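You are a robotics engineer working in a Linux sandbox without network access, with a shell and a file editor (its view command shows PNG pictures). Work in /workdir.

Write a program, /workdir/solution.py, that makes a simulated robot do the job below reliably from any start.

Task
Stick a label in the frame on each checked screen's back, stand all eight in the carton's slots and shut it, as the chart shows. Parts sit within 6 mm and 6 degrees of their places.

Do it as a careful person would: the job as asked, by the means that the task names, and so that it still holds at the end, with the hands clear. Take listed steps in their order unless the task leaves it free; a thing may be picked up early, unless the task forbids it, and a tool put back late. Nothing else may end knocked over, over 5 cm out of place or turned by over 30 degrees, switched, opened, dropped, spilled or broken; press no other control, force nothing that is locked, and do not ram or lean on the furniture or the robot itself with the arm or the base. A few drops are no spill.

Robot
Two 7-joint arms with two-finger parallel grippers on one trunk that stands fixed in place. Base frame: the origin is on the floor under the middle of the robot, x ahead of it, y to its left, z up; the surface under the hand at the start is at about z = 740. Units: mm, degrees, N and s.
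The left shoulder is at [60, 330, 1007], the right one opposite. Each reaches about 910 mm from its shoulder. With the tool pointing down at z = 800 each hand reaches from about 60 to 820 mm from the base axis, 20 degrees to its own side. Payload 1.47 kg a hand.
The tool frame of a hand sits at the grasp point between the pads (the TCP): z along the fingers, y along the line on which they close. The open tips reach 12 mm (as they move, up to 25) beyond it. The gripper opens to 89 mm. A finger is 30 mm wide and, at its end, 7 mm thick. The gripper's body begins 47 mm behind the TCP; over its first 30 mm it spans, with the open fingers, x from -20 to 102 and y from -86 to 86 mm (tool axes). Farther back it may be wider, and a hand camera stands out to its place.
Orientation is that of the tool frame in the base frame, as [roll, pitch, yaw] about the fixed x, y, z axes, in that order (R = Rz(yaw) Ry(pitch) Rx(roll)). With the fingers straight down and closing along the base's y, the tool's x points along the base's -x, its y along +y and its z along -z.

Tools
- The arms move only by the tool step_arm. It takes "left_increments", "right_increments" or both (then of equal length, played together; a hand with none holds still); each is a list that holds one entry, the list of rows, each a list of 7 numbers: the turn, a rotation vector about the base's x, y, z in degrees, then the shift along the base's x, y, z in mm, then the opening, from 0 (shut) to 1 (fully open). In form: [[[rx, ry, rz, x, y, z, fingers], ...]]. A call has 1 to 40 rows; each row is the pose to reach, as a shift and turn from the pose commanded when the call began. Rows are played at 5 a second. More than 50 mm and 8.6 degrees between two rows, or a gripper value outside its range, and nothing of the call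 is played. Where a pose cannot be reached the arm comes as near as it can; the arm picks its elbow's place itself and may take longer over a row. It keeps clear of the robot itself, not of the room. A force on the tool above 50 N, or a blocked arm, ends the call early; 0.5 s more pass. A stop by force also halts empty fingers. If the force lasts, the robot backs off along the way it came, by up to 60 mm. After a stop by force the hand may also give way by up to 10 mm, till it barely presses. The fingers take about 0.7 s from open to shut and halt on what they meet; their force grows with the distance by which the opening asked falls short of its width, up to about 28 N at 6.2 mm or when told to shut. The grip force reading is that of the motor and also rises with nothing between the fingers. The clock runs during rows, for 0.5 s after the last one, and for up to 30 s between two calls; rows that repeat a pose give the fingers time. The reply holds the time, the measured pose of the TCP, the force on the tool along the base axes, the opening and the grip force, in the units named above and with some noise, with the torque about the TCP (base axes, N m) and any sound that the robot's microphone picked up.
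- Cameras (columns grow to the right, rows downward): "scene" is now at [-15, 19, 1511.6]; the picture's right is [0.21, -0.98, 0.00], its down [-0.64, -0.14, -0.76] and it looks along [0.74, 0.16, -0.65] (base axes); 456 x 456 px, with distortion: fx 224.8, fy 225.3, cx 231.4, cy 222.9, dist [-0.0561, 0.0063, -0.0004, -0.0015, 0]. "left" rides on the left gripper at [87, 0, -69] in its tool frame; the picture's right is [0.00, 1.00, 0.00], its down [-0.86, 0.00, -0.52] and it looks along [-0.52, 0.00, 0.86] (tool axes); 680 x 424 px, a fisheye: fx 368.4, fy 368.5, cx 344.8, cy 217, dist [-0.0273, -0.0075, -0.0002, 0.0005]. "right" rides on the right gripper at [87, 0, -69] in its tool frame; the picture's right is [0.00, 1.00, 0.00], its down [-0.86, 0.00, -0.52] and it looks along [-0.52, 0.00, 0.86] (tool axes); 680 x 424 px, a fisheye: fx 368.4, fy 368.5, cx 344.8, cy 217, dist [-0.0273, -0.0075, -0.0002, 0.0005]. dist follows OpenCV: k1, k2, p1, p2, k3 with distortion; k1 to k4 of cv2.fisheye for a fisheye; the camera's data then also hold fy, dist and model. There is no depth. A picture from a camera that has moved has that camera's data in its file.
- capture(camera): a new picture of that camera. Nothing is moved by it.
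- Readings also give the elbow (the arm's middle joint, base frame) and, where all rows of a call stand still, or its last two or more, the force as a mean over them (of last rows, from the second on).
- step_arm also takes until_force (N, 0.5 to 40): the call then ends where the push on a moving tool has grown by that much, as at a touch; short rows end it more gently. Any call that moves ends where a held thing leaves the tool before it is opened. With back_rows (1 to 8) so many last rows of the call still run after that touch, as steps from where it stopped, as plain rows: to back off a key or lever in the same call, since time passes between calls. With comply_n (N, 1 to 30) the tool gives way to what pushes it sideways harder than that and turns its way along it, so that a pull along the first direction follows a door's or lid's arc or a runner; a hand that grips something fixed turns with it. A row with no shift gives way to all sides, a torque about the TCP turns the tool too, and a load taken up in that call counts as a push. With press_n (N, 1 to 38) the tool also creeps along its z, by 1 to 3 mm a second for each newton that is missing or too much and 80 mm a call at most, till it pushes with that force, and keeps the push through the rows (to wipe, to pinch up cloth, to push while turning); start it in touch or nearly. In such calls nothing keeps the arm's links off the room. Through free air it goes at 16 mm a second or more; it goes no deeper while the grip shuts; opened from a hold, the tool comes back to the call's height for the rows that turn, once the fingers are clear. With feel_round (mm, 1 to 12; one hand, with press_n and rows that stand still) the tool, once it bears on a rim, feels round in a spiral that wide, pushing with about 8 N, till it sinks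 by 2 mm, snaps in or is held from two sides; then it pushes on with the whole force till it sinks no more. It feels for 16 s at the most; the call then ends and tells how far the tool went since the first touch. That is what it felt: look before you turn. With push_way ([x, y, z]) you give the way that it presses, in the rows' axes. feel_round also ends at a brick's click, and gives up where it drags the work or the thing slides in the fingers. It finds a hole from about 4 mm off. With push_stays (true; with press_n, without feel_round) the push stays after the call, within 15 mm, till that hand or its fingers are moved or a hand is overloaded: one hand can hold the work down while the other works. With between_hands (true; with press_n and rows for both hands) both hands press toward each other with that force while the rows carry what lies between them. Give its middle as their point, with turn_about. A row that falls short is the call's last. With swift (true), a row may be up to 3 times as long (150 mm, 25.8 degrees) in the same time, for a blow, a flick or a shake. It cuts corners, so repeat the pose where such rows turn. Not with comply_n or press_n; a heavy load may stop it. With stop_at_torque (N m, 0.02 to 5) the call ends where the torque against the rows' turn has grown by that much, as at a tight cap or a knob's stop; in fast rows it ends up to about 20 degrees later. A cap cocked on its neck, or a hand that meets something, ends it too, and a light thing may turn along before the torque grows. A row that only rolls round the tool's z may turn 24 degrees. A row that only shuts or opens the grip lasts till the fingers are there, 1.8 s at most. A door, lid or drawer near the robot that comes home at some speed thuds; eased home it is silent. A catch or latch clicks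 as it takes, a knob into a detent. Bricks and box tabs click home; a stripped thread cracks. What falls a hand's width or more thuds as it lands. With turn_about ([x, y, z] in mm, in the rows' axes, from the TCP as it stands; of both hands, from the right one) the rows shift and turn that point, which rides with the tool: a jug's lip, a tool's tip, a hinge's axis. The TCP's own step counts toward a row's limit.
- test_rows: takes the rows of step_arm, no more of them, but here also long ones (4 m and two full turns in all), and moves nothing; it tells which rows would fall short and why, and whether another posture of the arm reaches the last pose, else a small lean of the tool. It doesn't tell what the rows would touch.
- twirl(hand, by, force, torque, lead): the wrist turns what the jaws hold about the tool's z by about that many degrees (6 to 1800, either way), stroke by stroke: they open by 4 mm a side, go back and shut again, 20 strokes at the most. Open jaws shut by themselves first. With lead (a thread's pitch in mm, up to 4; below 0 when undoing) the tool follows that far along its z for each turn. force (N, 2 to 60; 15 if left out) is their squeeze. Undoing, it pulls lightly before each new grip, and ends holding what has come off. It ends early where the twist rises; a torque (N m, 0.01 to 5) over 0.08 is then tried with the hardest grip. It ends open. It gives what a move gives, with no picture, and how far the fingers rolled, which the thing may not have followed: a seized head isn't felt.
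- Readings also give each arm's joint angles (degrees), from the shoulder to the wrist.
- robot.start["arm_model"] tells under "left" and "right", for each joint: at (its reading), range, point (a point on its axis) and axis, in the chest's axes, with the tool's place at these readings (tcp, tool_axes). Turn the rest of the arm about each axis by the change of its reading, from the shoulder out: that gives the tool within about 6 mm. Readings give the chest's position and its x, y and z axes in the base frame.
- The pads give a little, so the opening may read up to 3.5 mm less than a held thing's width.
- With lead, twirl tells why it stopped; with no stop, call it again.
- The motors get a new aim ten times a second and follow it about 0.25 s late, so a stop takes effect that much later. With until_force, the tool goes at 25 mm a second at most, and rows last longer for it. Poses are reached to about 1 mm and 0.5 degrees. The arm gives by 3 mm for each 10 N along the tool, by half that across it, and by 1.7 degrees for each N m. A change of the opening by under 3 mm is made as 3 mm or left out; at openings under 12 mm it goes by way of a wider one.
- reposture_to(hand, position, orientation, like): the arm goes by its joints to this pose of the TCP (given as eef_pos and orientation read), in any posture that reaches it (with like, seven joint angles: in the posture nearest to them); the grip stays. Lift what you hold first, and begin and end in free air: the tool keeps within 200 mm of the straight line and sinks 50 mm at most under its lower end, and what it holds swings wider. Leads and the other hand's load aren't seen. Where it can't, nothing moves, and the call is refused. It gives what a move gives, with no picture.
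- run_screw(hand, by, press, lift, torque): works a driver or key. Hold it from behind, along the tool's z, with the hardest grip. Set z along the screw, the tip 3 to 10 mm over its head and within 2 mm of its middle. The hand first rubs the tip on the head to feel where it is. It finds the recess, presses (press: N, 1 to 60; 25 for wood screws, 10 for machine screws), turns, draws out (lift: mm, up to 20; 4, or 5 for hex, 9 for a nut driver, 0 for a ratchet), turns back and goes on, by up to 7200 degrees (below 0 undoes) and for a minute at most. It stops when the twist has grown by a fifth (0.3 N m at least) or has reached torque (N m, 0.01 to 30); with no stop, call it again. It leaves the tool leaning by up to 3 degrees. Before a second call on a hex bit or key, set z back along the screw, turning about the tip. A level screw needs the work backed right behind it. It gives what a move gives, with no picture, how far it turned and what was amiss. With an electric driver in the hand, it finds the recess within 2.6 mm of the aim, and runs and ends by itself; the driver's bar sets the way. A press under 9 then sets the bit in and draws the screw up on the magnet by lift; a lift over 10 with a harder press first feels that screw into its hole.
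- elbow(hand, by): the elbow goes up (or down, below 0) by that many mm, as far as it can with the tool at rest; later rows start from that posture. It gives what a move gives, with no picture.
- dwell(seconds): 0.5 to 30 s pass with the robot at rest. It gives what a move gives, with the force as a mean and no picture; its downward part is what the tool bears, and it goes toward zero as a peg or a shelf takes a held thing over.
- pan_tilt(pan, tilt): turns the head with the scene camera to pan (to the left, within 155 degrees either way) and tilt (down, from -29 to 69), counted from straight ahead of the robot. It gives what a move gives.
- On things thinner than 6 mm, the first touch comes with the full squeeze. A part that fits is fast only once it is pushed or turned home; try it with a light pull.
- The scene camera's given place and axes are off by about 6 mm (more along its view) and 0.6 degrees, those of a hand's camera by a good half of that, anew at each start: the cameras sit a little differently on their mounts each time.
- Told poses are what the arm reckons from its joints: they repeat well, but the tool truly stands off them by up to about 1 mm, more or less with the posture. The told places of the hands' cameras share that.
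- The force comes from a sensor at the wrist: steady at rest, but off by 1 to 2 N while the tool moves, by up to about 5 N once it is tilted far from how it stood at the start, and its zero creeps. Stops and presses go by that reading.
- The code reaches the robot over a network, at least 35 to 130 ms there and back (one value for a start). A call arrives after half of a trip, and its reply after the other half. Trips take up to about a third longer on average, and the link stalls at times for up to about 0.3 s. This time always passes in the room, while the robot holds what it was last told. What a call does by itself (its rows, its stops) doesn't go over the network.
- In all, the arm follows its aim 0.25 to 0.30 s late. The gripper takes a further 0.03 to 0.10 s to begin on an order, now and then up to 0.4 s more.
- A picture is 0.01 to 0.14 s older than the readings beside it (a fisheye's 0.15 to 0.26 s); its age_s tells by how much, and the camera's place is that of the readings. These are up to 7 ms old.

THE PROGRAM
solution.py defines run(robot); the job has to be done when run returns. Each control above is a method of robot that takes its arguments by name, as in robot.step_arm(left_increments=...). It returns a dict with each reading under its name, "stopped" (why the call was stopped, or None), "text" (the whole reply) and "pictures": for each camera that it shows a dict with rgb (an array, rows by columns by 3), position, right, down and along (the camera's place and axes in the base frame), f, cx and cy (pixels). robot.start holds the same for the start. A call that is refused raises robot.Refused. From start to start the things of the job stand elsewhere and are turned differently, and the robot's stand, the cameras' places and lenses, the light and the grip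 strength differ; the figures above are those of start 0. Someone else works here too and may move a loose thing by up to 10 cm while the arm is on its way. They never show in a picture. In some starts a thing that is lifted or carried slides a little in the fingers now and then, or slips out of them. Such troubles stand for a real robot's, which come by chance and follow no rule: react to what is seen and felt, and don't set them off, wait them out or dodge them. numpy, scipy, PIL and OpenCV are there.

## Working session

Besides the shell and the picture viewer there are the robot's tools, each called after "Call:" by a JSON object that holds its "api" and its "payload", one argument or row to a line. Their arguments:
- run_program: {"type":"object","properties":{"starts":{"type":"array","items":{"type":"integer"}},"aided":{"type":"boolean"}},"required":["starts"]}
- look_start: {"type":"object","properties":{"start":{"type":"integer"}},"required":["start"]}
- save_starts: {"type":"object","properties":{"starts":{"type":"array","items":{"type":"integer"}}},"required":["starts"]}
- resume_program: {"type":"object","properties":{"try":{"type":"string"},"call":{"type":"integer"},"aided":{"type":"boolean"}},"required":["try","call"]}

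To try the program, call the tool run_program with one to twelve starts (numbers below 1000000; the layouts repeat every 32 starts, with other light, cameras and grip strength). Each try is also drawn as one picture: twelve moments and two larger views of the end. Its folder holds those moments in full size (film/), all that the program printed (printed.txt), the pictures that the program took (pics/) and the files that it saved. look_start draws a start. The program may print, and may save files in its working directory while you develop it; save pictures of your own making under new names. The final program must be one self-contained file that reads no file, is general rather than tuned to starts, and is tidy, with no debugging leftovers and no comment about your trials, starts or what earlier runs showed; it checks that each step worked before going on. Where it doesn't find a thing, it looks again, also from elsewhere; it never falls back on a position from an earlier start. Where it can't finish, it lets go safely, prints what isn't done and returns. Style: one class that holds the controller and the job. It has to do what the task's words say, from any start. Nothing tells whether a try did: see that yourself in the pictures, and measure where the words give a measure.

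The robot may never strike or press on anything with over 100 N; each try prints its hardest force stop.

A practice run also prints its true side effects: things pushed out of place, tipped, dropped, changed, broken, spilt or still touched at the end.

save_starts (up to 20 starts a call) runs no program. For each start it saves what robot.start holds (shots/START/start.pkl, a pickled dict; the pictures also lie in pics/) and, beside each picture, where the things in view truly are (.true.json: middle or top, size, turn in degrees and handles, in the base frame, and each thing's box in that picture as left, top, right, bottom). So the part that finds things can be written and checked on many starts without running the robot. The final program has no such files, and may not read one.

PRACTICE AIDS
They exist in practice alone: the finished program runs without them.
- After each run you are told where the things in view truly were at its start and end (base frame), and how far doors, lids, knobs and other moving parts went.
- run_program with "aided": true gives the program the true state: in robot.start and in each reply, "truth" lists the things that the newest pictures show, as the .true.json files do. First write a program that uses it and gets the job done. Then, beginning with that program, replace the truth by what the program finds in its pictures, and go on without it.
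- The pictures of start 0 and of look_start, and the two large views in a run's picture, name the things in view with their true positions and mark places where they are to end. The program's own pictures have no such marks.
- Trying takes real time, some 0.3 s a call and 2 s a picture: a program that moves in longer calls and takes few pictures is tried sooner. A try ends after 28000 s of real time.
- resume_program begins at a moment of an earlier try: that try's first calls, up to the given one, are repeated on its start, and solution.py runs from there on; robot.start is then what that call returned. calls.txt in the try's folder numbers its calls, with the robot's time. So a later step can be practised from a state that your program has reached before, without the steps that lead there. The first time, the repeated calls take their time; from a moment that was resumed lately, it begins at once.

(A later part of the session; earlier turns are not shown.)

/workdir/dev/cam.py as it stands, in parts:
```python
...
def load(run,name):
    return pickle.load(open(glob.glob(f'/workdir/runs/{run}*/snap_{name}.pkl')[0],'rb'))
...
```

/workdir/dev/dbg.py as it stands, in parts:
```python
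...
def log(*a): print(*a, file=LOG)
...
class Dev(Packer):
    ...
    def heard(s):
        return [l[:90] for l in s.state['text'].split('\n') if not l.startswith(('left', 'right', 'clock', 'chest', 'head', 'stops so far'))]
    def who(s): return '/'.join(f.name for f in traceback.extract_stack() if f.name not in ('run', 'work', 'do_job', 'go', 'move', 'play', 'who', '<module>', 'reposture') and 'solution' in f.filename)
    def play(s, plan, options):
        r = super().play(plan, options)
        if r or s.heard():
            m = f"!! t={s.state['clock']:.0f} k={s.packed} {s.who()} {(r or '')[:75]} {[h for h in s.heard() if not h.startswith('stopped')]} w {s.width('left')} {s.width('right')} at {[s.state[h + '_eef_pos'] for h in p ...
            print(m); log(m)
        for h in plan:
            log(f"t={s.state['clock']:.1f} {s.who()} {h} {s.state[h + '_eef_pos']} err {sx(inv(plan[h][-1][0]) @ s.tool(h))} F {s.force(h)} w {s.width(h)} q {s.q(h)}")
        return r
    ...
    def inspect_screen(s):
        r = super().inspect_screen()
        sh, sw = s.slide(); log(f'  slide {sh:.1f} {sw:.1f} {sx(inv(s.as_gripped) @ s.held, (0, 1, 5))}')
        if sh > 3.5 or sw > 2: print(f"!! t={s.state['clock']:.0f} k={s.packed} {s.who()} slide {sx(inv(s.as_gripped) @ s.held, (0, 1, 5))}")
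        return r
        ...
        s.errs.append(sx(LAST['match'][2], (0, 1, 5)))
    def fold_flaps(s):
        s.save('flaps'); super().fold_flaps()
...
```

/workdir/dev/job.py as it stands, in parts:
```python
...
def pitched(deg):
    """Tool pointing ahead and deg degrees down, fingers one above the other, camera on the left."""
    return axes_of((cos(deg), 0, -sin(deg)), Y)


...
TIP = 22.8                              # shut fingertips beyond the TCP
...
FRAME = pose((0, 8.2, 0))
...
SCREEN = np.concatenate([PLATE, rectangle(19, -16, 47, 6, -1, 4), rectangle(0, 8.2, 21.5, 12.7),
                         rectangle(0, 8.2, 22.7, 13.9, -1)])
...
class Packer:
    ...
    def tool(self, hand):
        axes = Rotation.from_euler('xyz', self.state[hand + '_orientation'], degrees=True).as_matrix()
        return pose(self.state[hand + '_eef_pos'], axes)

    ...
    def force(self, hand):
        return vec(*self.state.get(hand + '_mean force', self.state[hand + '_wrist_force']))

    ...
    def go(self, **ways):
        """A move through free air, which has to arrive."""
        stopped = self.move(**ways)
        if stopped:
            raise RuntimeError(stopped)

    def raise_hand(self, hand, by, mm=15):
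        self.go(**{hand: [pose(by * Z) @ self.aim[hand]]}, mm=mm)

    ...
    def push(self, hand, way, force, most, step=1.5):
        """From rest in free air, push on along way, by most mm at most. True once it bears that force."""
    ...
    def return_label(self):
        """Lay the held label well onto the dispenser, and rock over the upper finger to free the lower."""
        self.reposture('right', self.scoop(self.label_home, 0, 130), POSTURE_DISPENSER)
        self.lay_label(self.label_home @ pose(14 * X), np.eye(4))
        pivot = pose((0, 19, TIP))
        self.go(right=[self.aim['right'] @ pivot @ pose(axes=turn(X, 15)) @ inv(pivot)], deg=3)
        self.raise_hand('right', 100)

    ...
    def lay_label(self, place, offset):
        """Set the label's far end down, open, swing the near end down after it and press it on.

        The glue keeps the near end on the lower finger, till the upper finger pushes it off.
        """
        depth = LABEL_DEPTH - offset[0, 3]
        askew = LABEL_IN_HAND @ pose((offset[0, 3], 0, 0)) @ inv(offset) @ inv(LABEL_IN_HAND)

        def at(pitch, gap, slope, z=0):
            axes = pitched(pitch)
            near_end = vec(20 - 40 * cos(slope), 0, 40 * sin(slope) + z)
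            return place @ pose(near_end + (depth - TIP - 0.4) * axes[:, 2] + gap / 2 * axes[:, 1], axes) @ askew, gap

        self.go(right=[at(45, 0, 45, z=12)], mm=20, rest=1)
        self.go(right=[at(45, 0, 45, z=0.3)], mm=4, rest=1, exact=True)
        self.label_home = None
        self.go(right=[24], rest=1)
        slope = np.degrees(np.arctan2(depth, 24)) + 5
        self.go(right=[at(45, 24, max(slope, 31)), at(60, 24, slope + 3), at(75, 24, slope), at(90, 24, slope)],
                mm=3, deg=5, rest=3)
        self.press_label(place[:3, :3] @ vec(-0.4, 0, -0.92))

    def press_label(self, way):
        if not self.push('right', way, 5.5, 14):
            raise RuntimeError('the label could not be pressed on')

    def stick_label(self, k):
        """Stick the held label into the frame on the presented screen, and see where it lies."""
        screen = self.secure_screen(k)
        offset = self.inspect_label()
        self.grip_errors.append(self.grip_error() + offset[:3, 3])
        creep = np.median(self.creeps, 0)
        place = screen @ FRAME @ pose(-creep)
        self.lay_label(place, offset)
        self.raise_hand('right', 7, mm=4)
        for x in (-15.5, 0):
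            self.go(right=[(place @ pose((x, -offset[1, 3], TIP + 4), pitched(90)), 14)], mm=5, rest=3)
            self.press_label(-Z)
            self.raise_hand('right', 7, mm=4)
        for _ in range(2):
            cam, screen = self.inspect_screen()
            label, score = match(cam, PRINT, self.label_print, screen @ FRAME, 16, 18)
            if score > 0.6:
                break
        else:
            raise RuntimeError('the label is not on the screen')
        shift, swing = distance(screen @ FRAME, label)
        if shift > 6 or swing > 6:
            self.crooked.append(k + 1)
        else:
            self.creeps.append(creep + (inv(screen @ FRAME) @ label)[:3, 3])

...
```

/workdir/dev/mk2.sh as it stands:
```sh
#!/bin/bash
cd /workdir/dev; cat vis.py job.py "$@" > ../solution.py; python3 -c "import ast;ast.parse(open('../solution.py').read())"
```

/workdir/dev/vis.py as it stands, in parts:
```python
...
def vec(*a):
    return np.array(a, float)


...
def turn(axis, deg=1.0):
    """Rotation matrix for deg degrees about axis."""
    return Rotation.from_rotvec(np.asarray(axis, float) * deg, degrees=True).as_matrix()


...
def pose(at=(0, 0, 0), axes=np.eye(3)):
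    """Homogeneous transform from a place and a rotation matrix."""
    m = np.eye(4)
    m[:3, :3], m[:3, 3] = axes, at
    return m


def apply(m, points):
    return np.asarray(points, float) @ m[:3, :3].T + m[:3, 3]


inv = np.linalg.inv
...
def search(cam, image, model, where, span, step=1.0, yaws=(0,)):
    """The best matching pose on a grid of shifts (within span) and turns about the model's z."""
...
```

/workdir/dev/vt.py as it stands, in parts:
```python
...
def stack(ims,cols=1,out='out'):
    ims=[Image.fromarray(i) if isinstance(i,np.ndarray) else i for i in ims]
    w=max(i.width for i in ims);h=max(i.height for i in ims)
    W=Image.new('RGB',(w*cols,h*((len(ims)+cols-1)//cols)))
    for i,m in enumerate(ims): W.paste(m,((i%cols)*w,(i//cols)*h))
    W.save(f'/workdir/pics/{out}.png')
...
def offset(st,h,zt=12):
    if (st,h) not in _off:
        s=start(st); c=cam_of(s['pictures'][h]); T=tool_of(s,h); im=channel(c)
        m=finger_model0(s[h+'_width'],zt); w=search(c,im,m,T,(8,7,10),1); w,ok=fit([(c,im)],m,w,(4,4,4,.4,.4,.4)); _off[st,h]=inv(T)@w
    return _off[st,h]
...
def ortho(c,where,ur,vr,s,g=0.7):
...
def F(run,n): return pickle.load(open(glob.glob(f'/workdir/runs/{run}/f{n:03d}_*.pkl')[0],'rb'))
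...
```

Call:
{"api": "run_program", "payload": {
  "starts": [4,14,34,45],
  "aided": true
}}

```text
start 4: the program ran to its end; ended at 900 s after 562 calls; force stops 0; side effects: none; picture: runs/036_start4/film.png
truly, at the start (base frame, mm): checked screen middle [405.0, 230.0, 783.0], turned 0.0 degrees; stock label middle [487.0, -228.0, 815.0], turned -90.0 degrees; checked screen middle [435.0, 230.0, 783.0], turned 0.0 degrees; stock label middle [487.0, -260.0, 815.0], turned -90.0 degrees; checked screen middle [465.0, 230.0, 783.0], turned 0.0 degrees; stock label middle [487.0, -292.0, 815.0], turned -90.0 degrees; checked screen middle [495.0, 230.0, 783.0], turned 0.0 degrees; stock label middle [487.0, -324.0, 815.0], turned -90.0 degrees; checked screen middle [525.0, 230.0, 783.0], turned 0.0 degrees; stock label middle [487.0, -356.0, 815.0], turned -90.0 degrees; checked screen middle [555.0, 230.0, 783.0], turned 0.0 degrees; stock label middle [487.0, -388.0, 815.0], turned -90.0 degrees; checked screen middle [585.0, 230.0, 783.0], turned 0.0 degrees; stock label middle [487.0, -420.0, 815.0], turned -90.0 degrees; checked screen middle [615.0, 230.0, 783.0], turned 0.0 degrees; stock label middle [487.0, -452.0, 815.0], turned -90.0 degrees
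truly, at the end (base frame, mm): checked screen middle [610.0, -51.0, 781.0], turned -1.0 degrees; stock label middle [504.0, -50.0, 790.0], turned -90.0 degrees; checked screen middle [595.0, -49.0, 781.0], turned -2.0 degrees; stock label middle [518.0, -50.0, 790.0], turned -90.0 degrees; checked screen middle [580.0, -49.0, 781.0], turned -1.0 degrees; stock label middle [533.0, -48.0, 790.0], turned -89.0 degrees; checked screen middle [565.0, -49.0, 781.0], turned -4.0 degrees; stock label middle [549.0, -50.0, 789.0], turned 90.0 degrees; checked screen middle [550.0, -49.0, 781.0], turned -2.0 degrees; stock label middle [486.0, 205.0, 757.0], turned 95.0 degrees; checked screen middle [535.0, -49.0, 781.0], turned -2.0 degrees; checked screen middle [520.0, -48.0, 781.0], turned -2.0 degrees; checked screen middle [506.0, -49.0, 781.0], turned -2.0 degrees; slotted screen carton left dust flap middle [555.0, 16.0, 824.0], turned to 1.0 degrees (shut 0.0, open 150.0); slotted screen carton lid middle [558.0, -50.0, 826.0], turned to -0.0 degrees (shut 0.0, open 175.0); slotted screen carton tuck flap middle [490.0, -50.0, 815.0], turned to 4.5 degrees (shut 4.0, open 90.0)
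truly, parts that move: slotted screen carton left dust flap turns from 0 (shut) to 150 (open) degrees: 1 at the start, 1 to 1 on the way, 1 at the end; slotted screen carton lid turns from 0 (shut) to 175 (open) degrees: -0 at the start, -0 to -0 on the way, -0 at the end; slotted screen carton tuck flap turns from 4 (shut) to 90 (open) degrees: 4.5 at the start, 4.5 to 4.5 on the way, 4.5 at the end
!! t=405 k=3 stow_screen/lower_screen stopped in row 17 (left hand): the force on the tool changed by as much as  [] w 2.9 14.1 at [[563.8, -88.2, 835.5]]
!! t=521 k=5 pick_label/pick_label stopped in row 7 (right hand): the held thing left the tool; the commanded  [] w 8.0 0.4 at [[466.4, -293.5, 942.8]]
!! t=542 k=5 stick_label/stick_label/secure_screen/inspect_screen slide [1.9 -2.7 4]
!! t=593 k=5 stick_label/stick_label/inspect_screen slide [2 -3.4 4.1]
labels [2.3 1.4 -0.5] [0.5 -0.3 -1] [-0.5 0.8 -1] [7.3 6.6 20.5] [0.4 -1 -2] [-1.3 0.7 2] [1 0.7 0] [0 0 -0.5]
low {'MAT': 0.98, 'other': 0.86, 'RACK_ROW': 0.71, 'LABEL_ROW': 0.98, 'LABEL': 0.96, 'SCREEN_TOP': 0.63, 'SCREEN': 0.71, 'match': 0.7} t=900
Not done: the label on screen 4 is off its frame.

start 14: the program ran to its end; ended at 898 s after 543 calls; force stops 0; side effects: none; picture: runs/036_start14/film.png
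truly, at the start (base frame, mm): checked screen middle [405.0, 430.0, 783.0], turned 0.0 degrees; stock label middle [487.0, -28.0, 815.0], turned -90.0 degrees; checked screen middle [435.0, 430.0, 783.0], turned 0.0 degrees; stock label middle [487.0, -60.0, 815.0], turned -90.0 degrees; checked screen middle [465.0, 430.0, 783.0], turned 0.0 degrees; stock label middle [487.0, -92.0, 815.0], turned -90.0 degrees; checked screen middle [495.0, 430.0, 783.0], turned 0.0 degrees; stock label middle [487.0, -124.0, 815.0], turned -90.0 degrees; checked screen middle [525.0, 430.0, 783.0], turned 0.0 degrees; stock label middle [487.0, -156.0, 815.0], turned -90.0 degrees; checked screen middle [555.0, 430.0, 783.0], turned 0.0 degrees; stock label middle [487.0, -188.0, 815.0], turned -90.0 degrees; checked screen middle [585.0, 430.0, 783.0], turned 0.0 degrees; stock label middle [487.0, -220.0, 815.0], turned -90.0 degrees; checked screen middle [615.0, 430.0, 783.0], turned 0.0 degrees; stock label middle [487.0, -252.0, 815.0], turned -90.0 degrees
truly, at the end (base frame, mm): checked screen middle [611.0, 148.0, 781.0], turned 1.0 degrees; stock label middle [505.0, 149.0, 790.0], turned -90.0 degrees; checked screen middle [595.0, 149.0, 781.0], turned 1.0 degrees; stock label middle [519.0, 149.0, 791.0], turned -90.0 degrees; checked screen middle [581.0, 148.0, 781.0], turned 1.0 degrees; stock label middle [534.0, 149.0, 789.0], turned -90.0 degrees; checked screen middle [565.0, 149.0, 781.0], turned 0.0 degrees; stock label middle [549.0, 149.0, 790.0], turned -89.0 degrees; checked screen middle [551.0, 150.0, 781.0], turned 1.0 degrees; checked screen middle [535.0, 150.0, 781.0], turned 1.0 degrees; checked screen middle [520.0, 149.0, 781.0],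 turned 1.0 degrees; checked screen middle [506.0, 150.0, 781.0], turned 1.0 degrees; slotted screen carton left dust flap middle [555.0, 215.0, 824.0], turned to 1.0 degrees (shut 0.0, open 150.0); slotted screen carton lid middle [557.0, 149.0, 826.0], turned to -0.0 degrees (shut 0.0, open 175.0); slotted screen carton tuck flap middle [490.0, 149.0, 815.0], turned to 4.5 degrees (shut 4.0, open 90.0); slotted screen carton right dust flap middle [555.0, 83.0, 824.0], turned to 1.0 degrees (shut 0.0, open 150.0)
truly, parts that move: slotted screen carton left dust flap turns from 0 (shut) to 150 (open) degrees: 1 at the start, 1 to 1 on the way, 1 at the end; slotted screen carton lid turns from 0 (shut) to 175 (open) degrees: -0 at the start, -0 to -0 on the way, -0 at the end; slotted screen carton tuck flap turns from 4 (shut) to 90 (open) degrees: 4.5 at the start, 4.5 to 4.5 on the way, 4.5 at the end; slotted screen carton right dust flap turns from 0 (shut) to 150 (open) degrees: 1 at the start, 1 to 1 on the way, 1 at the end
!! t=166 k=1 stick_label/stick_label/raise_hand stopped in row 2 (right hand): the held thing left the tool; the commanded  [] w 2.7 24.0 at [[420.1, -60.3, 959.4]]
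!! t=245 k=2 stick_label/stick_label/secure_screen/inspect_screen slide [1.1 -4.2 4.2]
!! t=272 k=2 stick_label/stick_label/raise_hand stopped in row 2 (right hand): the held thing left the tool; the commanded  [] w 2.7 24.0 at [[422.1, -63.4, 958.3]]
!! t=298 k=2 stick_label/stick_label/inspect_screen slide [1.3 -4.5 4.2]
!! t=452 k=4 stick_label/stick_label/secure_screen/inspect_screen slide [-0.4 -6.4 3.7]
!! t=502 k=4 stick_label/stick_label/inspect_screen slide [0 -6.4 3.8]
!! t=681 k=6 stick_label/stick_label/raise_hand stopped in row 2 (right hand): the held thing left the tool; the commanded  [] w 2.7 24.0 at [[421.7, -58.6, 959.0]]
!! t=756 k=7 stick_label/stick_label/secure_screen/inspect_screen slide [-3.5 -0.5 0.1]
!! t=803 k=7 stick_label/stick_label/inspect_screen slide [-3.7 -0.3 0.2]
labels [-1.4 -1.6 0.5] [-1.2 -0.2 0] [-0.6 1.5 0.5] [-0.2 0 0] [0.2 0 -0.5] [0.8 -0.3 1.5] [-0.1 1.2 1] [0.5 0.8 0]
low {'MAT': 1.0, 'other': 0.77, 'RACK_ROW': 0.78, 'LABEL_ROW': 0.99, 'LABEL': 0.96, 'SCREEN_TOP': 0.58, 'SCREEN': 0.71, 'match': 0.89} t=898
All eight screens are labelled and packed, and the carton is shut.

start 34: the program ran to its end; ended at 883 s after 544 calls; force stops 0; side effects: none; picture: runs/036_start34/film.png
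truly, at the start (base frame, mm): checked screen middle [405.0, 330.0, 783.0], turned 0.0 degrees; stock label middle [487.0, -128.0, 815.0], turned -90.0 degrees; checked screen middle [435.0, 330.0, 783.0], turned 0.0 degrees; stock label middle [487.0, -160.0, 815.0], turned -90.0 degrees; checked screen middle [465.0, 330.0, 783.0], turned 0.0 degrees; stock label middle [487.0, -192.0, 815.0], turned -90.0 degrees; checked screen middle [495.0, 330.0, 783.0], turned 0.0 degrees; stock label middle [487.0, -224.0, 815.0], turned -90.0 degrees; checked screen middle [525.0, 330.0, 783.0], turned 0.0 degrees; stock label middle [487.0, -256.0, 815.0], turned -90.0 degrees; checked screen middle [555.0, 330.0, 783.0], turned 0.0 degrees; stock label middle [487.0, -288.0, 815.0], turned -90.0 degrees; checked screen middle [585.0, 330.0, 783.0], turned 0.0 degrees; stock label middle [487.0, -320.0, 815.0], turned -90.0 degrees; checked screen middle [615.0, 330.0, 783.0], turned 0.0 degrees; stock label middle [487.0, -352.0, 815.0], turned -90.0 degrees
truly, at the end (base frame, mm): checked screen middle [610.0, 48.0, 781.0], turned 41.0 degrees; stock label middle [504.0, 46.0, 790.0], turned -97.0 degrees; checked screen middle [595.0, 47.0, 781.0], turned 42.0 degrees; stock label middle [518.0, 47.0, 789.0], turned 90.0 degrees; checked screen middle [579.0, 47.0, 781.0], turned 41.0 degrees; stock label middle [533.0, 47.0, 791.0], turned -90.0 degrees; checked screen middle [565.0, 47.0, 781.0], turned 42.0 degrees; stock label middle [548.0, 48.0, 790.0], turned -90.0 degrees; checked screen middle [550.0, 47.0, 781.0], turned 42.0 degrees; stock label middle [563.0, 48.0, 791.0], turned -90.0 degrees; checked screen middle [535.0, 47.0, 781.0], turned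 42.0 degrees; checked screen middle [520.0, 47.0, 781.0], turned 41.0 degrees; checked screen middle [505.0, 47.0, 781.0], turned 41.0 degrees; slotted screen carton left dust flap middle [554.0, 116.0, 824.0], turned to 1.0 degrees (shut 0.0, open 150.0); slotted screen carton lid middle [557.0, 50.0, 826.0], turned to -0.0 degrees (shut 0.0, open 175.0); slotted screen carton tuck flap middle [490.0, 50.0, 815.0], turned to 4.5 degrees (shut 4.0, open 90.0)
truly, parts that move: slotted screen carton left dust flap turns from 0 (shut) to 150 (open) degrees: 1 at the start, 1 to 1 on the way, 1 at the end; slotted screen carton lid turns from 0 (shut) to 175 (open) degrees: -0 at the start, -0 to -0 on the way, -0 at the end; slotted screen carton tuck flap turns from 4 (shut) to 90 (open) degrees: 4.5 at the start, 4.5 to 4.5 on the way, 4.5 at the end
!! t=39 k=0 stick_label/stick_label/secure_screen/inspect_screen slide [-3.5 1.3 -0.2]
!! t=87 k=0 stick_label/stick_label/inspect_screen slide [-3.7 1.5 0.1]
!! t=188 k=1 stick_label/stick_label/inspect_screen slide [-3.4 1.4 -0.2]
!! t=239 k=2 stick_label/stick_label/secure_screen/inspect_screen slide [-3.3 1.6 -0.1]
!! t=291 k=2 stick_label/stick_label/inspect_screen slide [-3.4 1.5 -0.2]
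!! t=392 k=3 stick_label/stick_label/inspect_screen slide [-3.6 1.5 -0.1]
!! t=408 k=3 stow_screen/lower_screen stopped in row 17 (left hand): the force on the tool changed by as much as  [] w 2.7 14.1 at [[564.2, 4.9, 835.8]]
!! t=509 k=4 stow_screen/lower_screen stopped in row 16 (left hand): the force on the tool changed by as much as  [] w 2.7 13.5 at [[550.3, 5.3, 835.6]]
!! t=547 k=5 stick_label/stick_label/secure_screen/inspect_screen slide [-3.2 1.6 -0.1]
!! t=593 k=5 stick_label/stick_label/inspect_screen slide [-3.4 1.2 0]
!! t=608 k=5 stow_screen/lower_screen stopped in row 17 (left hand): the force on the tool changed by as much as  [] w 2.7 14.1 at [[534.8, 5.2, 835.6]]
!! t=705 k=6 stow_screen/lower_screen stopped in row 17 (left hand): the force on the tool changed by as much as  [] w 2.7 14.1 at [[520.2, 4.9, 835.4]]
!! t=805 k=7 stow_screen/lower_screen stopped in row 16 (left hand): the force on the tool changed by as much as  [] w 2.7 14.1 at [[504.5, 6.5, 835.6]]
labels [-2 2.2 -1] [0.2 0 -1.5] [0.3 0.5 -2.5] [-1 1 0.5] [-0.7 0.5 -0.5] [-0.3 1.2 0.5] [0 -0.5 -1] [0.5 0.3 1.5]
low {'MAT': 0.8, 'other': 0.72, 'RACK_ROW': 0.58, 'LABEL_ROW': 0.96, 'LABEL': 0.95, 'SCREEN_TOP': 0.63, 'SCREEN': 0.73, 'match': 0.92} t=883
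All eight screens are labelled and packed, and the carton is shut.

start 45: the program ran to its end; ended at 933 s after 559 calls; force stops 0; side effects: none; picture: runs/036_start45/film.png
truly, at the start (base frame, mm): checked screen middle [505.0, 280.0, 783.0], turned 0.0 degrees; stock label middle [587.0, -178.0, 815.0], turned -90.0 degrees; checked screen middle [535.0, 280.0, 783.0], turned 0.0 degrees; stock label middle [587.0, -210.0, 815.0], turned -90.0 degrees; checked screen middle [565.0, 280.0, 783.0], turned 0.0 degrees; stock label middle [587.0, -242.0, 815.0], turned -90.0 degrees; checked screen middle [595.0, 280.0, 783.0], turned 0.0 degrees; stock label middle [587.0, -274.0, 815.0], turned -90.0 degrees; checked screen middle [625.0, 280.0, 783.0], turned 0.0 degrees; stock label middle [587.0, -306.0, 815.0], turned -90.0 degrees; checked screen middle [655.0, 280.0, 783.0], turned 0.0 degrees; stock label middle [587.0, -338.0, 815.0], turned -90.0 degrees; checked screen middle [685.0, 280.0, 783.0], turned 0.0 degrees; stock label middle [587.0, -370.0, 815.0], turned -90.0 degrees; checked screen middle [715.0, 280.0, 783.0], turned 0.0 degrees; stock label middle [587.0, -402.0, 815.0], turned -90.0 degrees
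truly, at the end (base frame, mm): checked screen middle [710.0, -1.0, 781.0], turned 4.0 degrees; stock label middle [604.0, -2.0, 789.0], turned -89.0 degrees; checked screen middle [696.0, -2.0, 781.0], turned 4.0 degrees; stock label middle [618.0, 0.0, 791.0], turned 90.0 degrees; checked screen middle [680.0, -1.0, 781.0], turned 4.0 degrees; stock label middle [633.0, -2.0, 790.0], turned -90.0 degrees; checked screen middle [666.0, -2.0, 781.0], turned 4.0 degrees; stock label middle [648.0, -2.0, 789.0], turned -90.0 degrees; checked screen middle [650.0, 0.0, 781.0], turned 4.0 degrees; stock label middle [664.0, -1.0, 789.0], turned 85.0 degrees; checked screen middle [635.0, 0.0, 781.0], turned 4.0 degrees; checked screen middle [620.0, -1.0, 781.0], turned 4.0 degrees; checked screen middle [606.0, -1.0, 781.0], turned 4.0 degrees; slotted screen carton left dust flap middle [655.0, 66.0, 824.0], turned to 1.0 degrees (shut 0.0, open 150.0); slotted screen carton lid middle [657.0, 0.0, 826.0], turned to -0.0 degrees (shut 0.0, open 175.0); slotted screen carton tuck flap middle [590.0, 0.0, 815.0], turned to 4.5 degrees (shut 4.0, open 90.0)
truly, parts that move: slotted screen carton right dust flap turns from 0 (shut) to 150 (open) degrees: 142 at the start, 142 to 142.1 on the way, 142.1 at the end; slotted screen carton left dust flap turns from 0 (shut) to 150 (open) degrees: 142 at the start, 0.9 to 142.1 on the way, 1 at the end; slotted screen carton lid turns from 0 (shut) to 175 (open) degrees: 129.1 at the start, -0 to 129.1 on the way, -0 at the end; slotted screen carton tuck flap turns from 4 (shut) to 90 (open) degrees: 10.3 at the start, -8 to 10.3 on the way, 4.5 at the end
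!! t=257 k=2 stick_label/stick_label/secure_screen/inspect_screen slide [1.1 -3.9 3.5]
!! t=309 k=2 stick_label/stick_label/inspect_screen slide [1.2 -4 3.5]
labels [-0.6 -1.5 -0.5] [-2 0.5 0] [-1.3 0.2 0] [-1 -0.4 -0.5] [0.8 -0.7 1] [1.2 0 0.5] [-1.5 1 -1] [0 -0.2 0]
low {'MAT': 0.8, 'other': 0.73, 'RACK_ROW': 0.72, 'LABEL_ROW': 1.0, 'LABEL': 0.95, 'SCREEN_TOP': 0.63, 'SCREEN': 0.73, 'match': 0.92} t=933
All eight screens are labelled and packed, and the carton is shut.
```

```bash
cd /workdir/runs; ls 036_start45/film 036_start45/s*.pkl | tr '\n' ' '; python3 - <<'E'
import sys; sys.path.insert(0,'/workdir/dev')
from vt import *
ims=[Image.fromarray(pickle.load(open(f,'rb'))['rgb']).rotate(180).resize((510,318)) for f in sorted(glob.glob('/workdir/runs/036_start45/s[0-9]*.pkl'))]
f=Image.open('/workdir/runs/036_start45/film.png'); print(f.size)
ims.append(Image.open(sorted(glob.glob('/workdir/runs/036_start45/film/*'))[-1]).convert('RGB').resize((510,318)))
stack(ims,2)
E
awk '/STATE cycle3/{f=1} /STATE cycle4/{f=0} f' 036_start4/log.txt | grep -v 'pick_screen\|stow\|present' | cut -c1-150 | sed 's/stick_label\///g; s/ q \[.*//'
```

```text
036_start45/s072_flap_left.pkl 036_start45/s073_flap_right.pkl 036_start45/s074_lid.pkl 036_start45/state_cycle0.pkl 036_start45/state_cycle1.pkl 036_start45/state_cycle2.pkl 036_start45/state_cycle3.pkl 036_start45/state_cycle4.pkl 036_start45/state_cycle5.pkl 036_start45/state_cycle6.pkl 036_start45/state_cycle7.pkl 036_start45/state_flaps.pkl 036_start45/state_lid.pkl  036_start45/film: 00_0s.png 01_32s.png 02_71s.png 03_109s.png 04_156s.png 05_220s.png 06_305s.png 07_425s.png 08_584s.png 09_684s.png 10_800s.png 11_933s.png (1280, 1000)
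STATE cycle3 t=313.7
t=315.7 pick_label/pick_label repost right err [0.1 -0.1 -0.4 0.2 0 0] [61, -82, -69, 162, -102, 58, -35]
t=317.0 pick_label/pick_label right [453.0, -355.5, 875.7] err [0.6 0.2 -0.1 -0.3 0 0] F [ 0.25 -0.09 -0.64] w 23.9
  fit 32 LABEL [489 -355.3 815.5 0 0 -0.1] share 1.00
t=319.1 pick_label/pick_label right [455.1, -356.4, 834.0] err [-0.3 0.4 0.1 -0.3 0.1 -0.1] F [0.  0.2 0. ] w 23.9
t=321.7 pick_label/pick_label right [468.3, -355.7, 854.4] err [0.4 -0.4 0.6 0.2 0.1 -0.1] F [-0.1 -0.2 -0.2] w 23.9
t=323.1 pick_label/pick_label right [468.2, -355.7, 854.4] err [0.4 -0.5 0.5 0.2 0.1 -0.1] F [-0.09 -0.15 -0.25] w 0.4
t=325.1 pick_label/pick_label right [467.5, -355.7, 945.7] err [0.4 -0.1 -0.3 0.3 0.1 -0.1] F [ 0.  -0.2 -0.2] w 0.4
  fit 33 SCREEN_TOP [493.1 229.6 783 69.1 -69.6 -69.5] share 0.75
t=344.6 secure_screen/inspect_screen/inspect_screen/face_off right [453.9, -58.6, 1013.4] err [0.1 -0.4 0.1 0 0.3 -0.1] F [-0.
  fit 34 SCREEN [429.7 -66.2 929.7 -0.1 0.3 -0.3] share 0.86
  slide 1.4 0.1 [0.7 1.2 0.1]
  match 35 [-1.4 -1.8 0 0 0 1] score 0.94
t=347.5 lay_label right [408.4, -57.0, 980.9] err [0.2 -0.1 -0.4 0.3 0.4 0.2] F [-0.2  0.   0. ] w 0.4
t=349.6 lay_label right [408.6, -56.6, 968.7] err [0.6 -0.2 0.2 -0.2 0 -0.2] F [-0.1 -0.1 -0.1] w 0.4
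t=351.0 lay_label right [408.6, -56.5, 968.7] err [0.7 -0.2 0.2 -0.2 -0.3 0.2] F [-0.18 -0.12 -0.17] w 23.9
t=354.4 lay_label right [422.4, -57.0, 960.4] err [0.3 -0.5 0.5 -0.1 -0.2 0] F [-0.21 -0.09  0.14] w 23.9
t=355.8 lay_label/press_label/push right [422.4, -56.9, 959.5] err [0.4 0.1 0 -0.1 -0.2 0] F [-0.1  -0.17  0.26] w 23.9
t=357.2 lay_label/press_label/push right [421.5, -56.7, 958.2] err [0.6 -0.2 -0.1 -0.2 -0.1 0] F [ 0.29 -0.14  2.05] w 23.9 q 
t=358.6 lay_label/press_label/push right [420.8, -56.4, 957.7] err [0.9 -0.4 -0.7 -0.3 -0.1 0.1] F [ 0.82 -0.36  3.66] w 23.9 
t=360.0 lay_label/press_label/push right [420.6, -56.3, 957.7] err [1 -0.3 -1.2 -0.3 -0.1 0.1] F [ 0.45 -0.34  3.84] w 23.9 q 
t=361.4 lay_label/press_label/push right [420.5, -56.3, 957.2] err [1 -0.2 -1.3 -0.3 0 0] F [ 0.04 -0.15  4.5 ] w 23.9
t=362.8 lay_label/press_label/push right [420.6, -56.3, 957.4] err [1 0.1 -2 -0.3 0 0] F [-0.15 -0.52  4.93] w 23.9
t=364.1 lay_label/press_label/push right [419.9, -56.5, 957.0] err [0.8 -0.4 -2 -0.4 0 0] F [0.58 0.27 5.8 ] w 23.9
t=365.1 raise_hand right [420.0, -56.7, 960.8] err [0.6 -0.3 1.2 -0.1 -0.2 0] F [-0.3 -0.1 -0.1] w 23.9
t=366.7 stick_label right [411.8, -57.1, 956.7] err [0.8 -0.1 -0.1 -0.2 -0.4 0] F [-0.34 -0.04  0.13] w 14.1
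t=368.1 press_label/push right [412.0, -56.6, 955.3] err [1.3 0.1 -0.2 -0.3 -0.4 0] F [-0.39 -0.11  2.27] w 14.1
t=369.5 press_label/push right [412.1, -57.0, 955.0] err [0.9 0.2 -1 -0.3 -0.3 0] F [-0.18  0.53  3.29] w 14.1
t=370.9 press_label/push right [412.1, -56.8, 954.5] err [1.1 0.2 -1.3 -0.3 -0.3 0] F [-0.33 -0.14  3.93] w 14.1
t=372.2 press_label/push right [412.1, -56.9, 954.0] err [1 0.2 -1.4 -0.4 -0.2 0] F [-0.66  0.12  5.06] w 13.7
t=373.2 raise_hand right [411.6, -58.0, 958.7] err [-0.1 -0.3 0.9 -0.2 -0.5 0] F [-0.4  0.  -0.1] w 14.1
t=375.2 stick_label right [427.4, -57.4, 956.9] err [0.6 0 -0.4 -0.3 -0.4 0] F [-1.21 -0.44  2.64] w 14.1
t=376.6 press_label/push right [428.3, -57.3, 956.0] err [0.7 0.9 -1 -0.4 -0.3 0.1] F [-0.89 -0.63  4.2 ] w 14.1
t=378.0 press_label/push right [428.5, -57.0, 955.6] err [1 1.1 -1.9 -0.4 -0.3 0.1] F [-0.51 -0.85  5.11] w 14.4
t=379.4 press_label/push right [428.9, -57.0, 954.9] err [1 1.5 -2.2 -0.5 -0.2 0.1] F [-0.21 -0.31  5.99] w 14.4
t=380.8 press_label/push right [428.9, -57.0, 954.9] err [1 1.5 -2.9 -0.5 -0.2 0.1] F [-0.11 -0.28  6.1 ] w 14.4
t=382.2 press_label/push right [428.5, -57.1, 954.5] err [0.9 1.1 -3.2 -0.5 -0.1 0.1] F [ 0.21 -0.28  6.83] w 14.4
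t=383.6 press_label/push right [428.7, -56.9, 954.0] err [1.1 1.3 -3.2 -0.6 -0.1 0.1] F [ 0.53 -0.38  7.24] w 14.8
t=385.0 press_label/push right [428.5, -56.8, 954.0] err [1.2 1.1 -3.7 -0.6 -0.1 0.1] F [ 0.53 -0.23  7.1 ] w 14.8
t=386.4 press_label/push right [428.9, -56.7, 953.5] err [1.3 1.5 -3.7 -0.5 -0.1 0] F [-0.48 -0.34  8.28] w 14.8
t=387.4 raise_hand right [427.3, -57.6, 957.0] err [0.4 -0.1 -0.2 -0.3 -0.3 0] F [-1.   0.3  2.7] w 14.1
t=388.8 inspect_screen/inspect_screen/face_off right [454.2, -58.4, 1012.9] err [0.3 -0.1 0.6 -0.1 -0.3 -0.2] F [-0.21 -0.42  
  fit 36 SCREEN [430.1 -66.3 929.6 -0.3 0.7 0.1] share 0.71
  slide 1.4 0.0 [0.7 1.3 0]
  match 37 [7.3 6.6 0 0 0 20.5] score 0.70
LABEL 3 lean 0 held [0.7 1.3 0] inhand [-1.4 -1.8 1] 0.94 -> label [7.3 6.6 20.5] 0.70
  fit 38 other [556.8 -49.3 824 0 0 -0.4] share 0.88
  fit 39 other [556.8 -49.6 824 0 0 -0.4] share 0.90
```

View /workdir/pics/out.png

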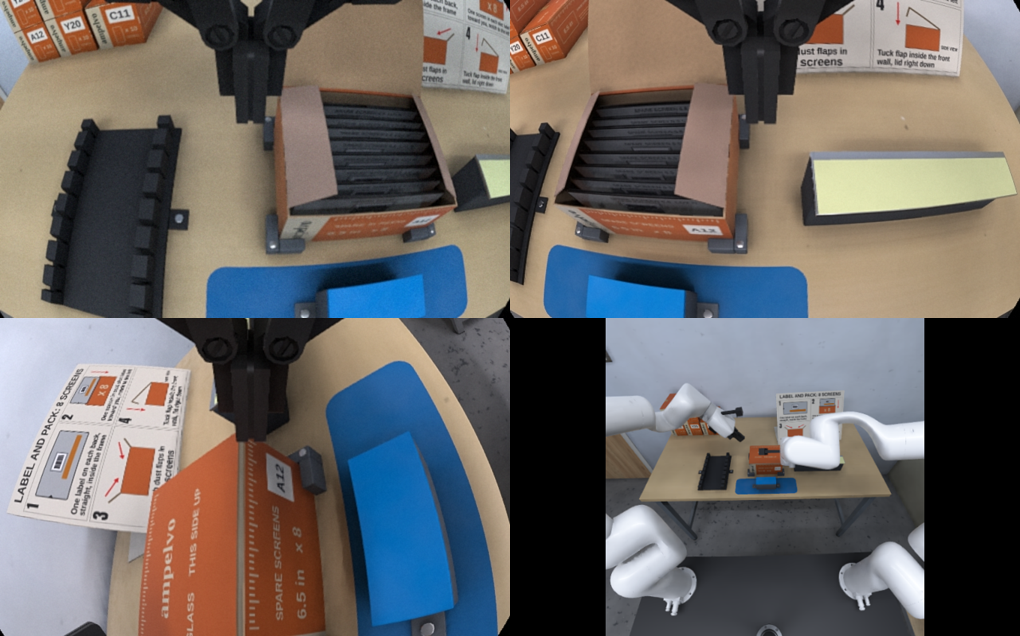

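```bash
cd /workdir/dev; cat > k8.py <<'E'
from vt import *
ims=[]
for n in (34,36):
    d=F('036_start4',n); ims.append(ortho(d['cam'],d['pose'],(-50,70),(-25,60),5).transpose(Image.FLIP_TOP_BOTTOM))
stack(ims,2)
E
python3 k8.py; cd ../runs; for r in 036*; do echo $r; python3 - $r <<'E'
import sys,re
L=open(f'/workdir/runs/{sys.argv[1]}/log.txt').read().split('\n')
z0=None; out=[]; cur=[]
for i,l in enumerate(L):
    m=re.search(r'fit \d+ SCREEN \[(\S+) (\S+) (\S+)',l)
    if m and not cur: z0=float(m[3])
    if 'press_label/push' in l and not l.startswith('!!') and 'press_label/push' not in L[i+1]:
        m=re.search(r'right \[(\S+), (\S+), (\S+)\]',l); cur.append(round(float(m[3])-23.2-z0,1))
    if l.startswith('LABEL'):
        print('   d',round(6.8-float(re.search(r'inhand \[(\S+)',l)[1]),1),cur,l.split('->')[1]); cur=[]
E
done
```

```text
036_start14
   d 6.1 [0.9, 0.3, 0.4]  label [-1.4 -1.6 0.5] 0.93
   d 7.3 [1.5, 0.0, 1.0]  label [-1.2 -0.2 0] 0.92
   d 7.3 [1.2, -0.2, 0.2]  label [-0.6 1.5 0.5] 0.90
   d 6.0 [1.1, -0.2, 0.8]  label [-0.2 0 0] 0.91
   d 6.5 [0.9, -0.2, -0.3]  label [0.2 0 -0.5] 0.91
   d 6.6 [1.4, 0.1, 0.1]  label [0.8 -0.3 1.5] 0.92
   d 7.3 [1.0, 0.7, 0.5]  label [-0.1 1.2 1] 0.93
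   d 6.3 [1.1, 0.5, 0.6]  label [0.5 0.8 0] 0.93
036_start34
   d 7.3 [1.0, -0.2, 0.4]  label [-2 2.2 -1] 0.94
   d 7.2 [0.8, -0.4, 0.7]  label [0.2 0 -1.5] 0.94
   d 8.0 [-0.9, -0.9, -0.6]  label [0.3 0.5 -2.5] 0.94
   d 7.0 [1.1, -0.6, -0.2]  label [-1 1 0.5] 0.93
   d 7.5 [0.5, 0.1, -0.1]  label [-0.7 0.5 -0.5] 0.92
   d 7.0 [1.1, 0.2, 0.1]  label [-0.3 1.2 0.5] 0.94
   d 6.5 [-0.7, -0.1, -0.6]  label [0 -0.5 -1] 0.93
   d 7.6 [0.1, -0.1, -0.1]  label [0.5 0.3 1.5] 0.94
036_start4
   d 7.8 [0.3, 0.2, 0.5]  label [2.3 1.4 -0.5] 0.94
   d 7.8 [0.2, 0.2, 0.5]  label [0.5 -0.3 -1] 0.94
   d 8.3 [-0.4, -0.2, 0.0]  label [-0.5 0.8 -1] 0.94
   d 8.2 [4.1, 1.1, 0.6]  label [7.3 6.6 20.5] 0.70
   d 7.9 [-0.1, -0.3, 0.0]  label [0.4 -1 -2] 0.94
   d 6.5 [0.3, -0.3, -0.1]  label [-1.3 0.7 2] 0.94
   d 7.3 [-0.5, -0.3, 0.2]  label [1 0.7 0] 0.93
   d 7.3 [0.5, -0.1, 0.4]  label [0 0 -0.5] 0.93
036_start45
   d 7.2 [0.5, 0.5, 0.4]  label [-0.6 -1.5 -0.5] 0.95
   d 6.0 [0.6, -0.4, -0.1]  label [-2 0.5 0] 0.94
   d 6.3 [0.6, 0.1, -0.2]  label [-1.3 0.2 0] 0.94
   d 7.3 [0.4, -0.1, 0.5]  label [-1 -0.4 -0.5] 0.94
   d 7.0 [-0.3, 0.1, 0.6]  label [0.8 -0.7 1] 0.94
   d 7.0 [-0.2, -0.2, 0.4]  label [1.2 0 0.5] 0.93
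   d 6.0 [1.4, -0.3, 0.0]  label [-1.5 1 -1] 0.92
   d 7.0 [-0.5, -0.8, 0.2]  label [0 -0.2 0] 0.94
```

View /workdir/pics/out.png

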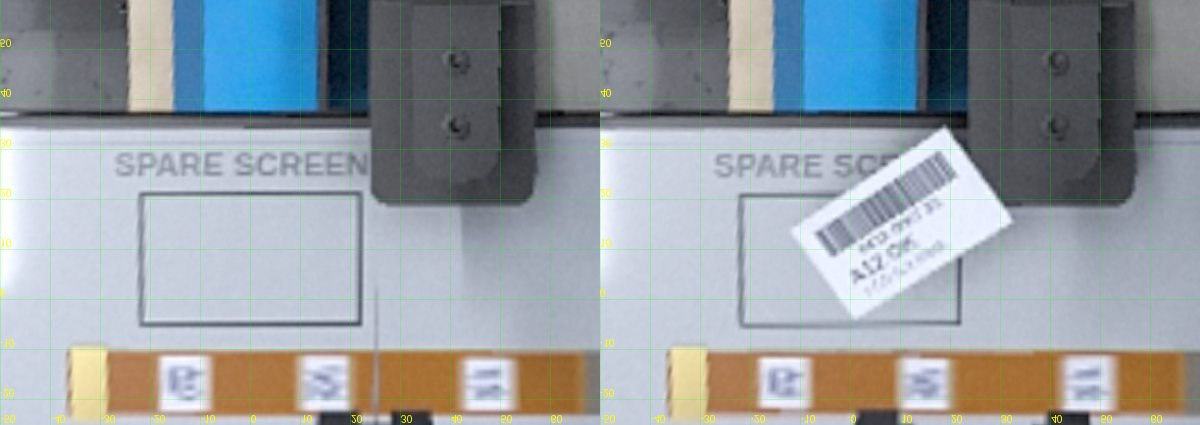

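```bash
cd /workdir/dev; python3 - <<'E'
s=open('job.py').read()
def rep(a,b):
    global s
    assert s.count(a)==1,(a,s.count(a)); s=s.replace(a,b)
rep('''        self.press_label(place[:3, :3] @ vec(-0.4, 0, -0.92))

    def press_label(self, way):
        if not self.push('right', way, 5.5, 14):
            raise RuntimeError('the label could not be pressed on')
''','''        for more in (5.5, 2.5, 2.5):
            self.press_label(place[:3, :3] @ vec(-0.4, 0, -0.92), more)
            if apply(inv(place) @ self.tool('right'), (0, 0, TIP))[2] < 2.5:
                break
        heel = pose((0, 19, TIP))
        self.go(right=[self.aim['right'] @ heel @ pose(axes=turn(X, 15)) @ inv(heel)], deg=3, rest=2)
        self.raise_hand('right', 8, mm=4)

    def press_label(self, way, force):
        if not self.push('right', way, force, 14):
            raise RuntimeError('the label could not be pressed on')
''')
rep('''        The glue keeps the near end on the lower finger, till the upper finger pushes it off.
''','''        The glue keeps the near end on the lower finger. The upper finger pushes it off and flat,
        and holds it down while the hand rocks forward to lift the lower finger clear.
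''')
rep('''        self.raise_hand('right', 7, mm=4)
        for x in (-15.5, 0):
            self.go(right=[(place @ pose((x, -offset[1, 3], TIP + 4), pitched(90)), 14)], mm=5, rest=3)
            self.press_label(-Z)
            self.raise_hand('right', 7, mm=4)
''','''        self.go(right=[(screen @ FRAME @ pose((-2, -1, TIP + 4), pitched(90)), 14)], mm=5, rest=3)
        self.press_label(-Z, 5.5)
        self.raise_hand('right', 8, mm=4)
''')
rep('''        place = screen @ FRAME @ pose(-creep)
        self.lay_label(place, offset)
''','''        self.lay_label(screen @ FRAME @ pose(-creep), offset)
''')
rep('''        """Lay the held label well onto the dispenser, and rock over the upper finger to free the lower."""''','''        """Lay the held label on the dispenser again, far enough in to stay there."""''')
rep('''        pivot = pose((0, 19, TIP))
        self.go(right=[self.aim['right'] @ pivot @ pose(axes=turn(X, 15)) @ inv(pivot)], deg=3)
''','')
open('job.py','w').write(s)
s=open('dbg.py').read()
s=s.replace("    def fold_flaps(s):","""    def press_label(s, way, force):
        super().press_label(way, force)
        if force < 5: print(f"!! k={s.packed} extra press F {s.force('right')} at {s.state['right_eef_pos']}")
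    def fold_flaps(s):""")
s=s.replace("if r or s.heard():","if (r and not ('changed by' in r and 'lower_screen' in s.who() and s.tool('left')[2, 3] < 837 and abs(s.held[2, 0]) < .05)) or [h for h in s.heard() if not h.startswith('stopped')]:")
s=s.replace("if sh > 3.5 or sw > 2: print","if (sh > 4.5 or sw > 5) and 'secure' in s.who(): print")
s=s.replace("{(r or '')[:75]}","{(r or '').replace('stopped in row', 'row').replace('the force on the tool', 'F')[:52]}")
open('dbg.py','w').write(s)
E
cat > hts.py <<'E'
import sys,re,glob
for r in sorted(glob.glob(f'/workdir/runs/{sys.argv[1]}*')):
    L=open(r+'/log.txt').read().split('\n')
    z0=None; out=[]; cur=[]
    for i,l in enumerate(L):
        m=re.search(r'fit \d+ SCREEN \[(\S+) (\S+) (\S+)',l)
        if m and not cur: z0=float(m[3])
        if 'press_label/push' in l and not l.startswith('!!') and 'press_label/push' not in L[i+1]:
            m=re.search(r'right \[(\S+), (\S+), (\S+)\]',l); cur.append(round(float(m[3])-22.8-z0,1))
            if 'lay_label' in L[i+1] and 'err' in L[i+1]: cur.append('F'+re.search(r'F \[.*?(\S+)\s*\]',L[i+1])[1])
        if l.startswith('LABEL'):
            out.append(f"d{6.8-float(re.search(r'inhand .(.*?) ',l)[1]):.1f} "+','.join(map(str,cur))); cur=[]
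    print(r.split('/')[-1],' | '.join(out))
E
./mk2.sh dbg.py
```

```text
(no output)
```

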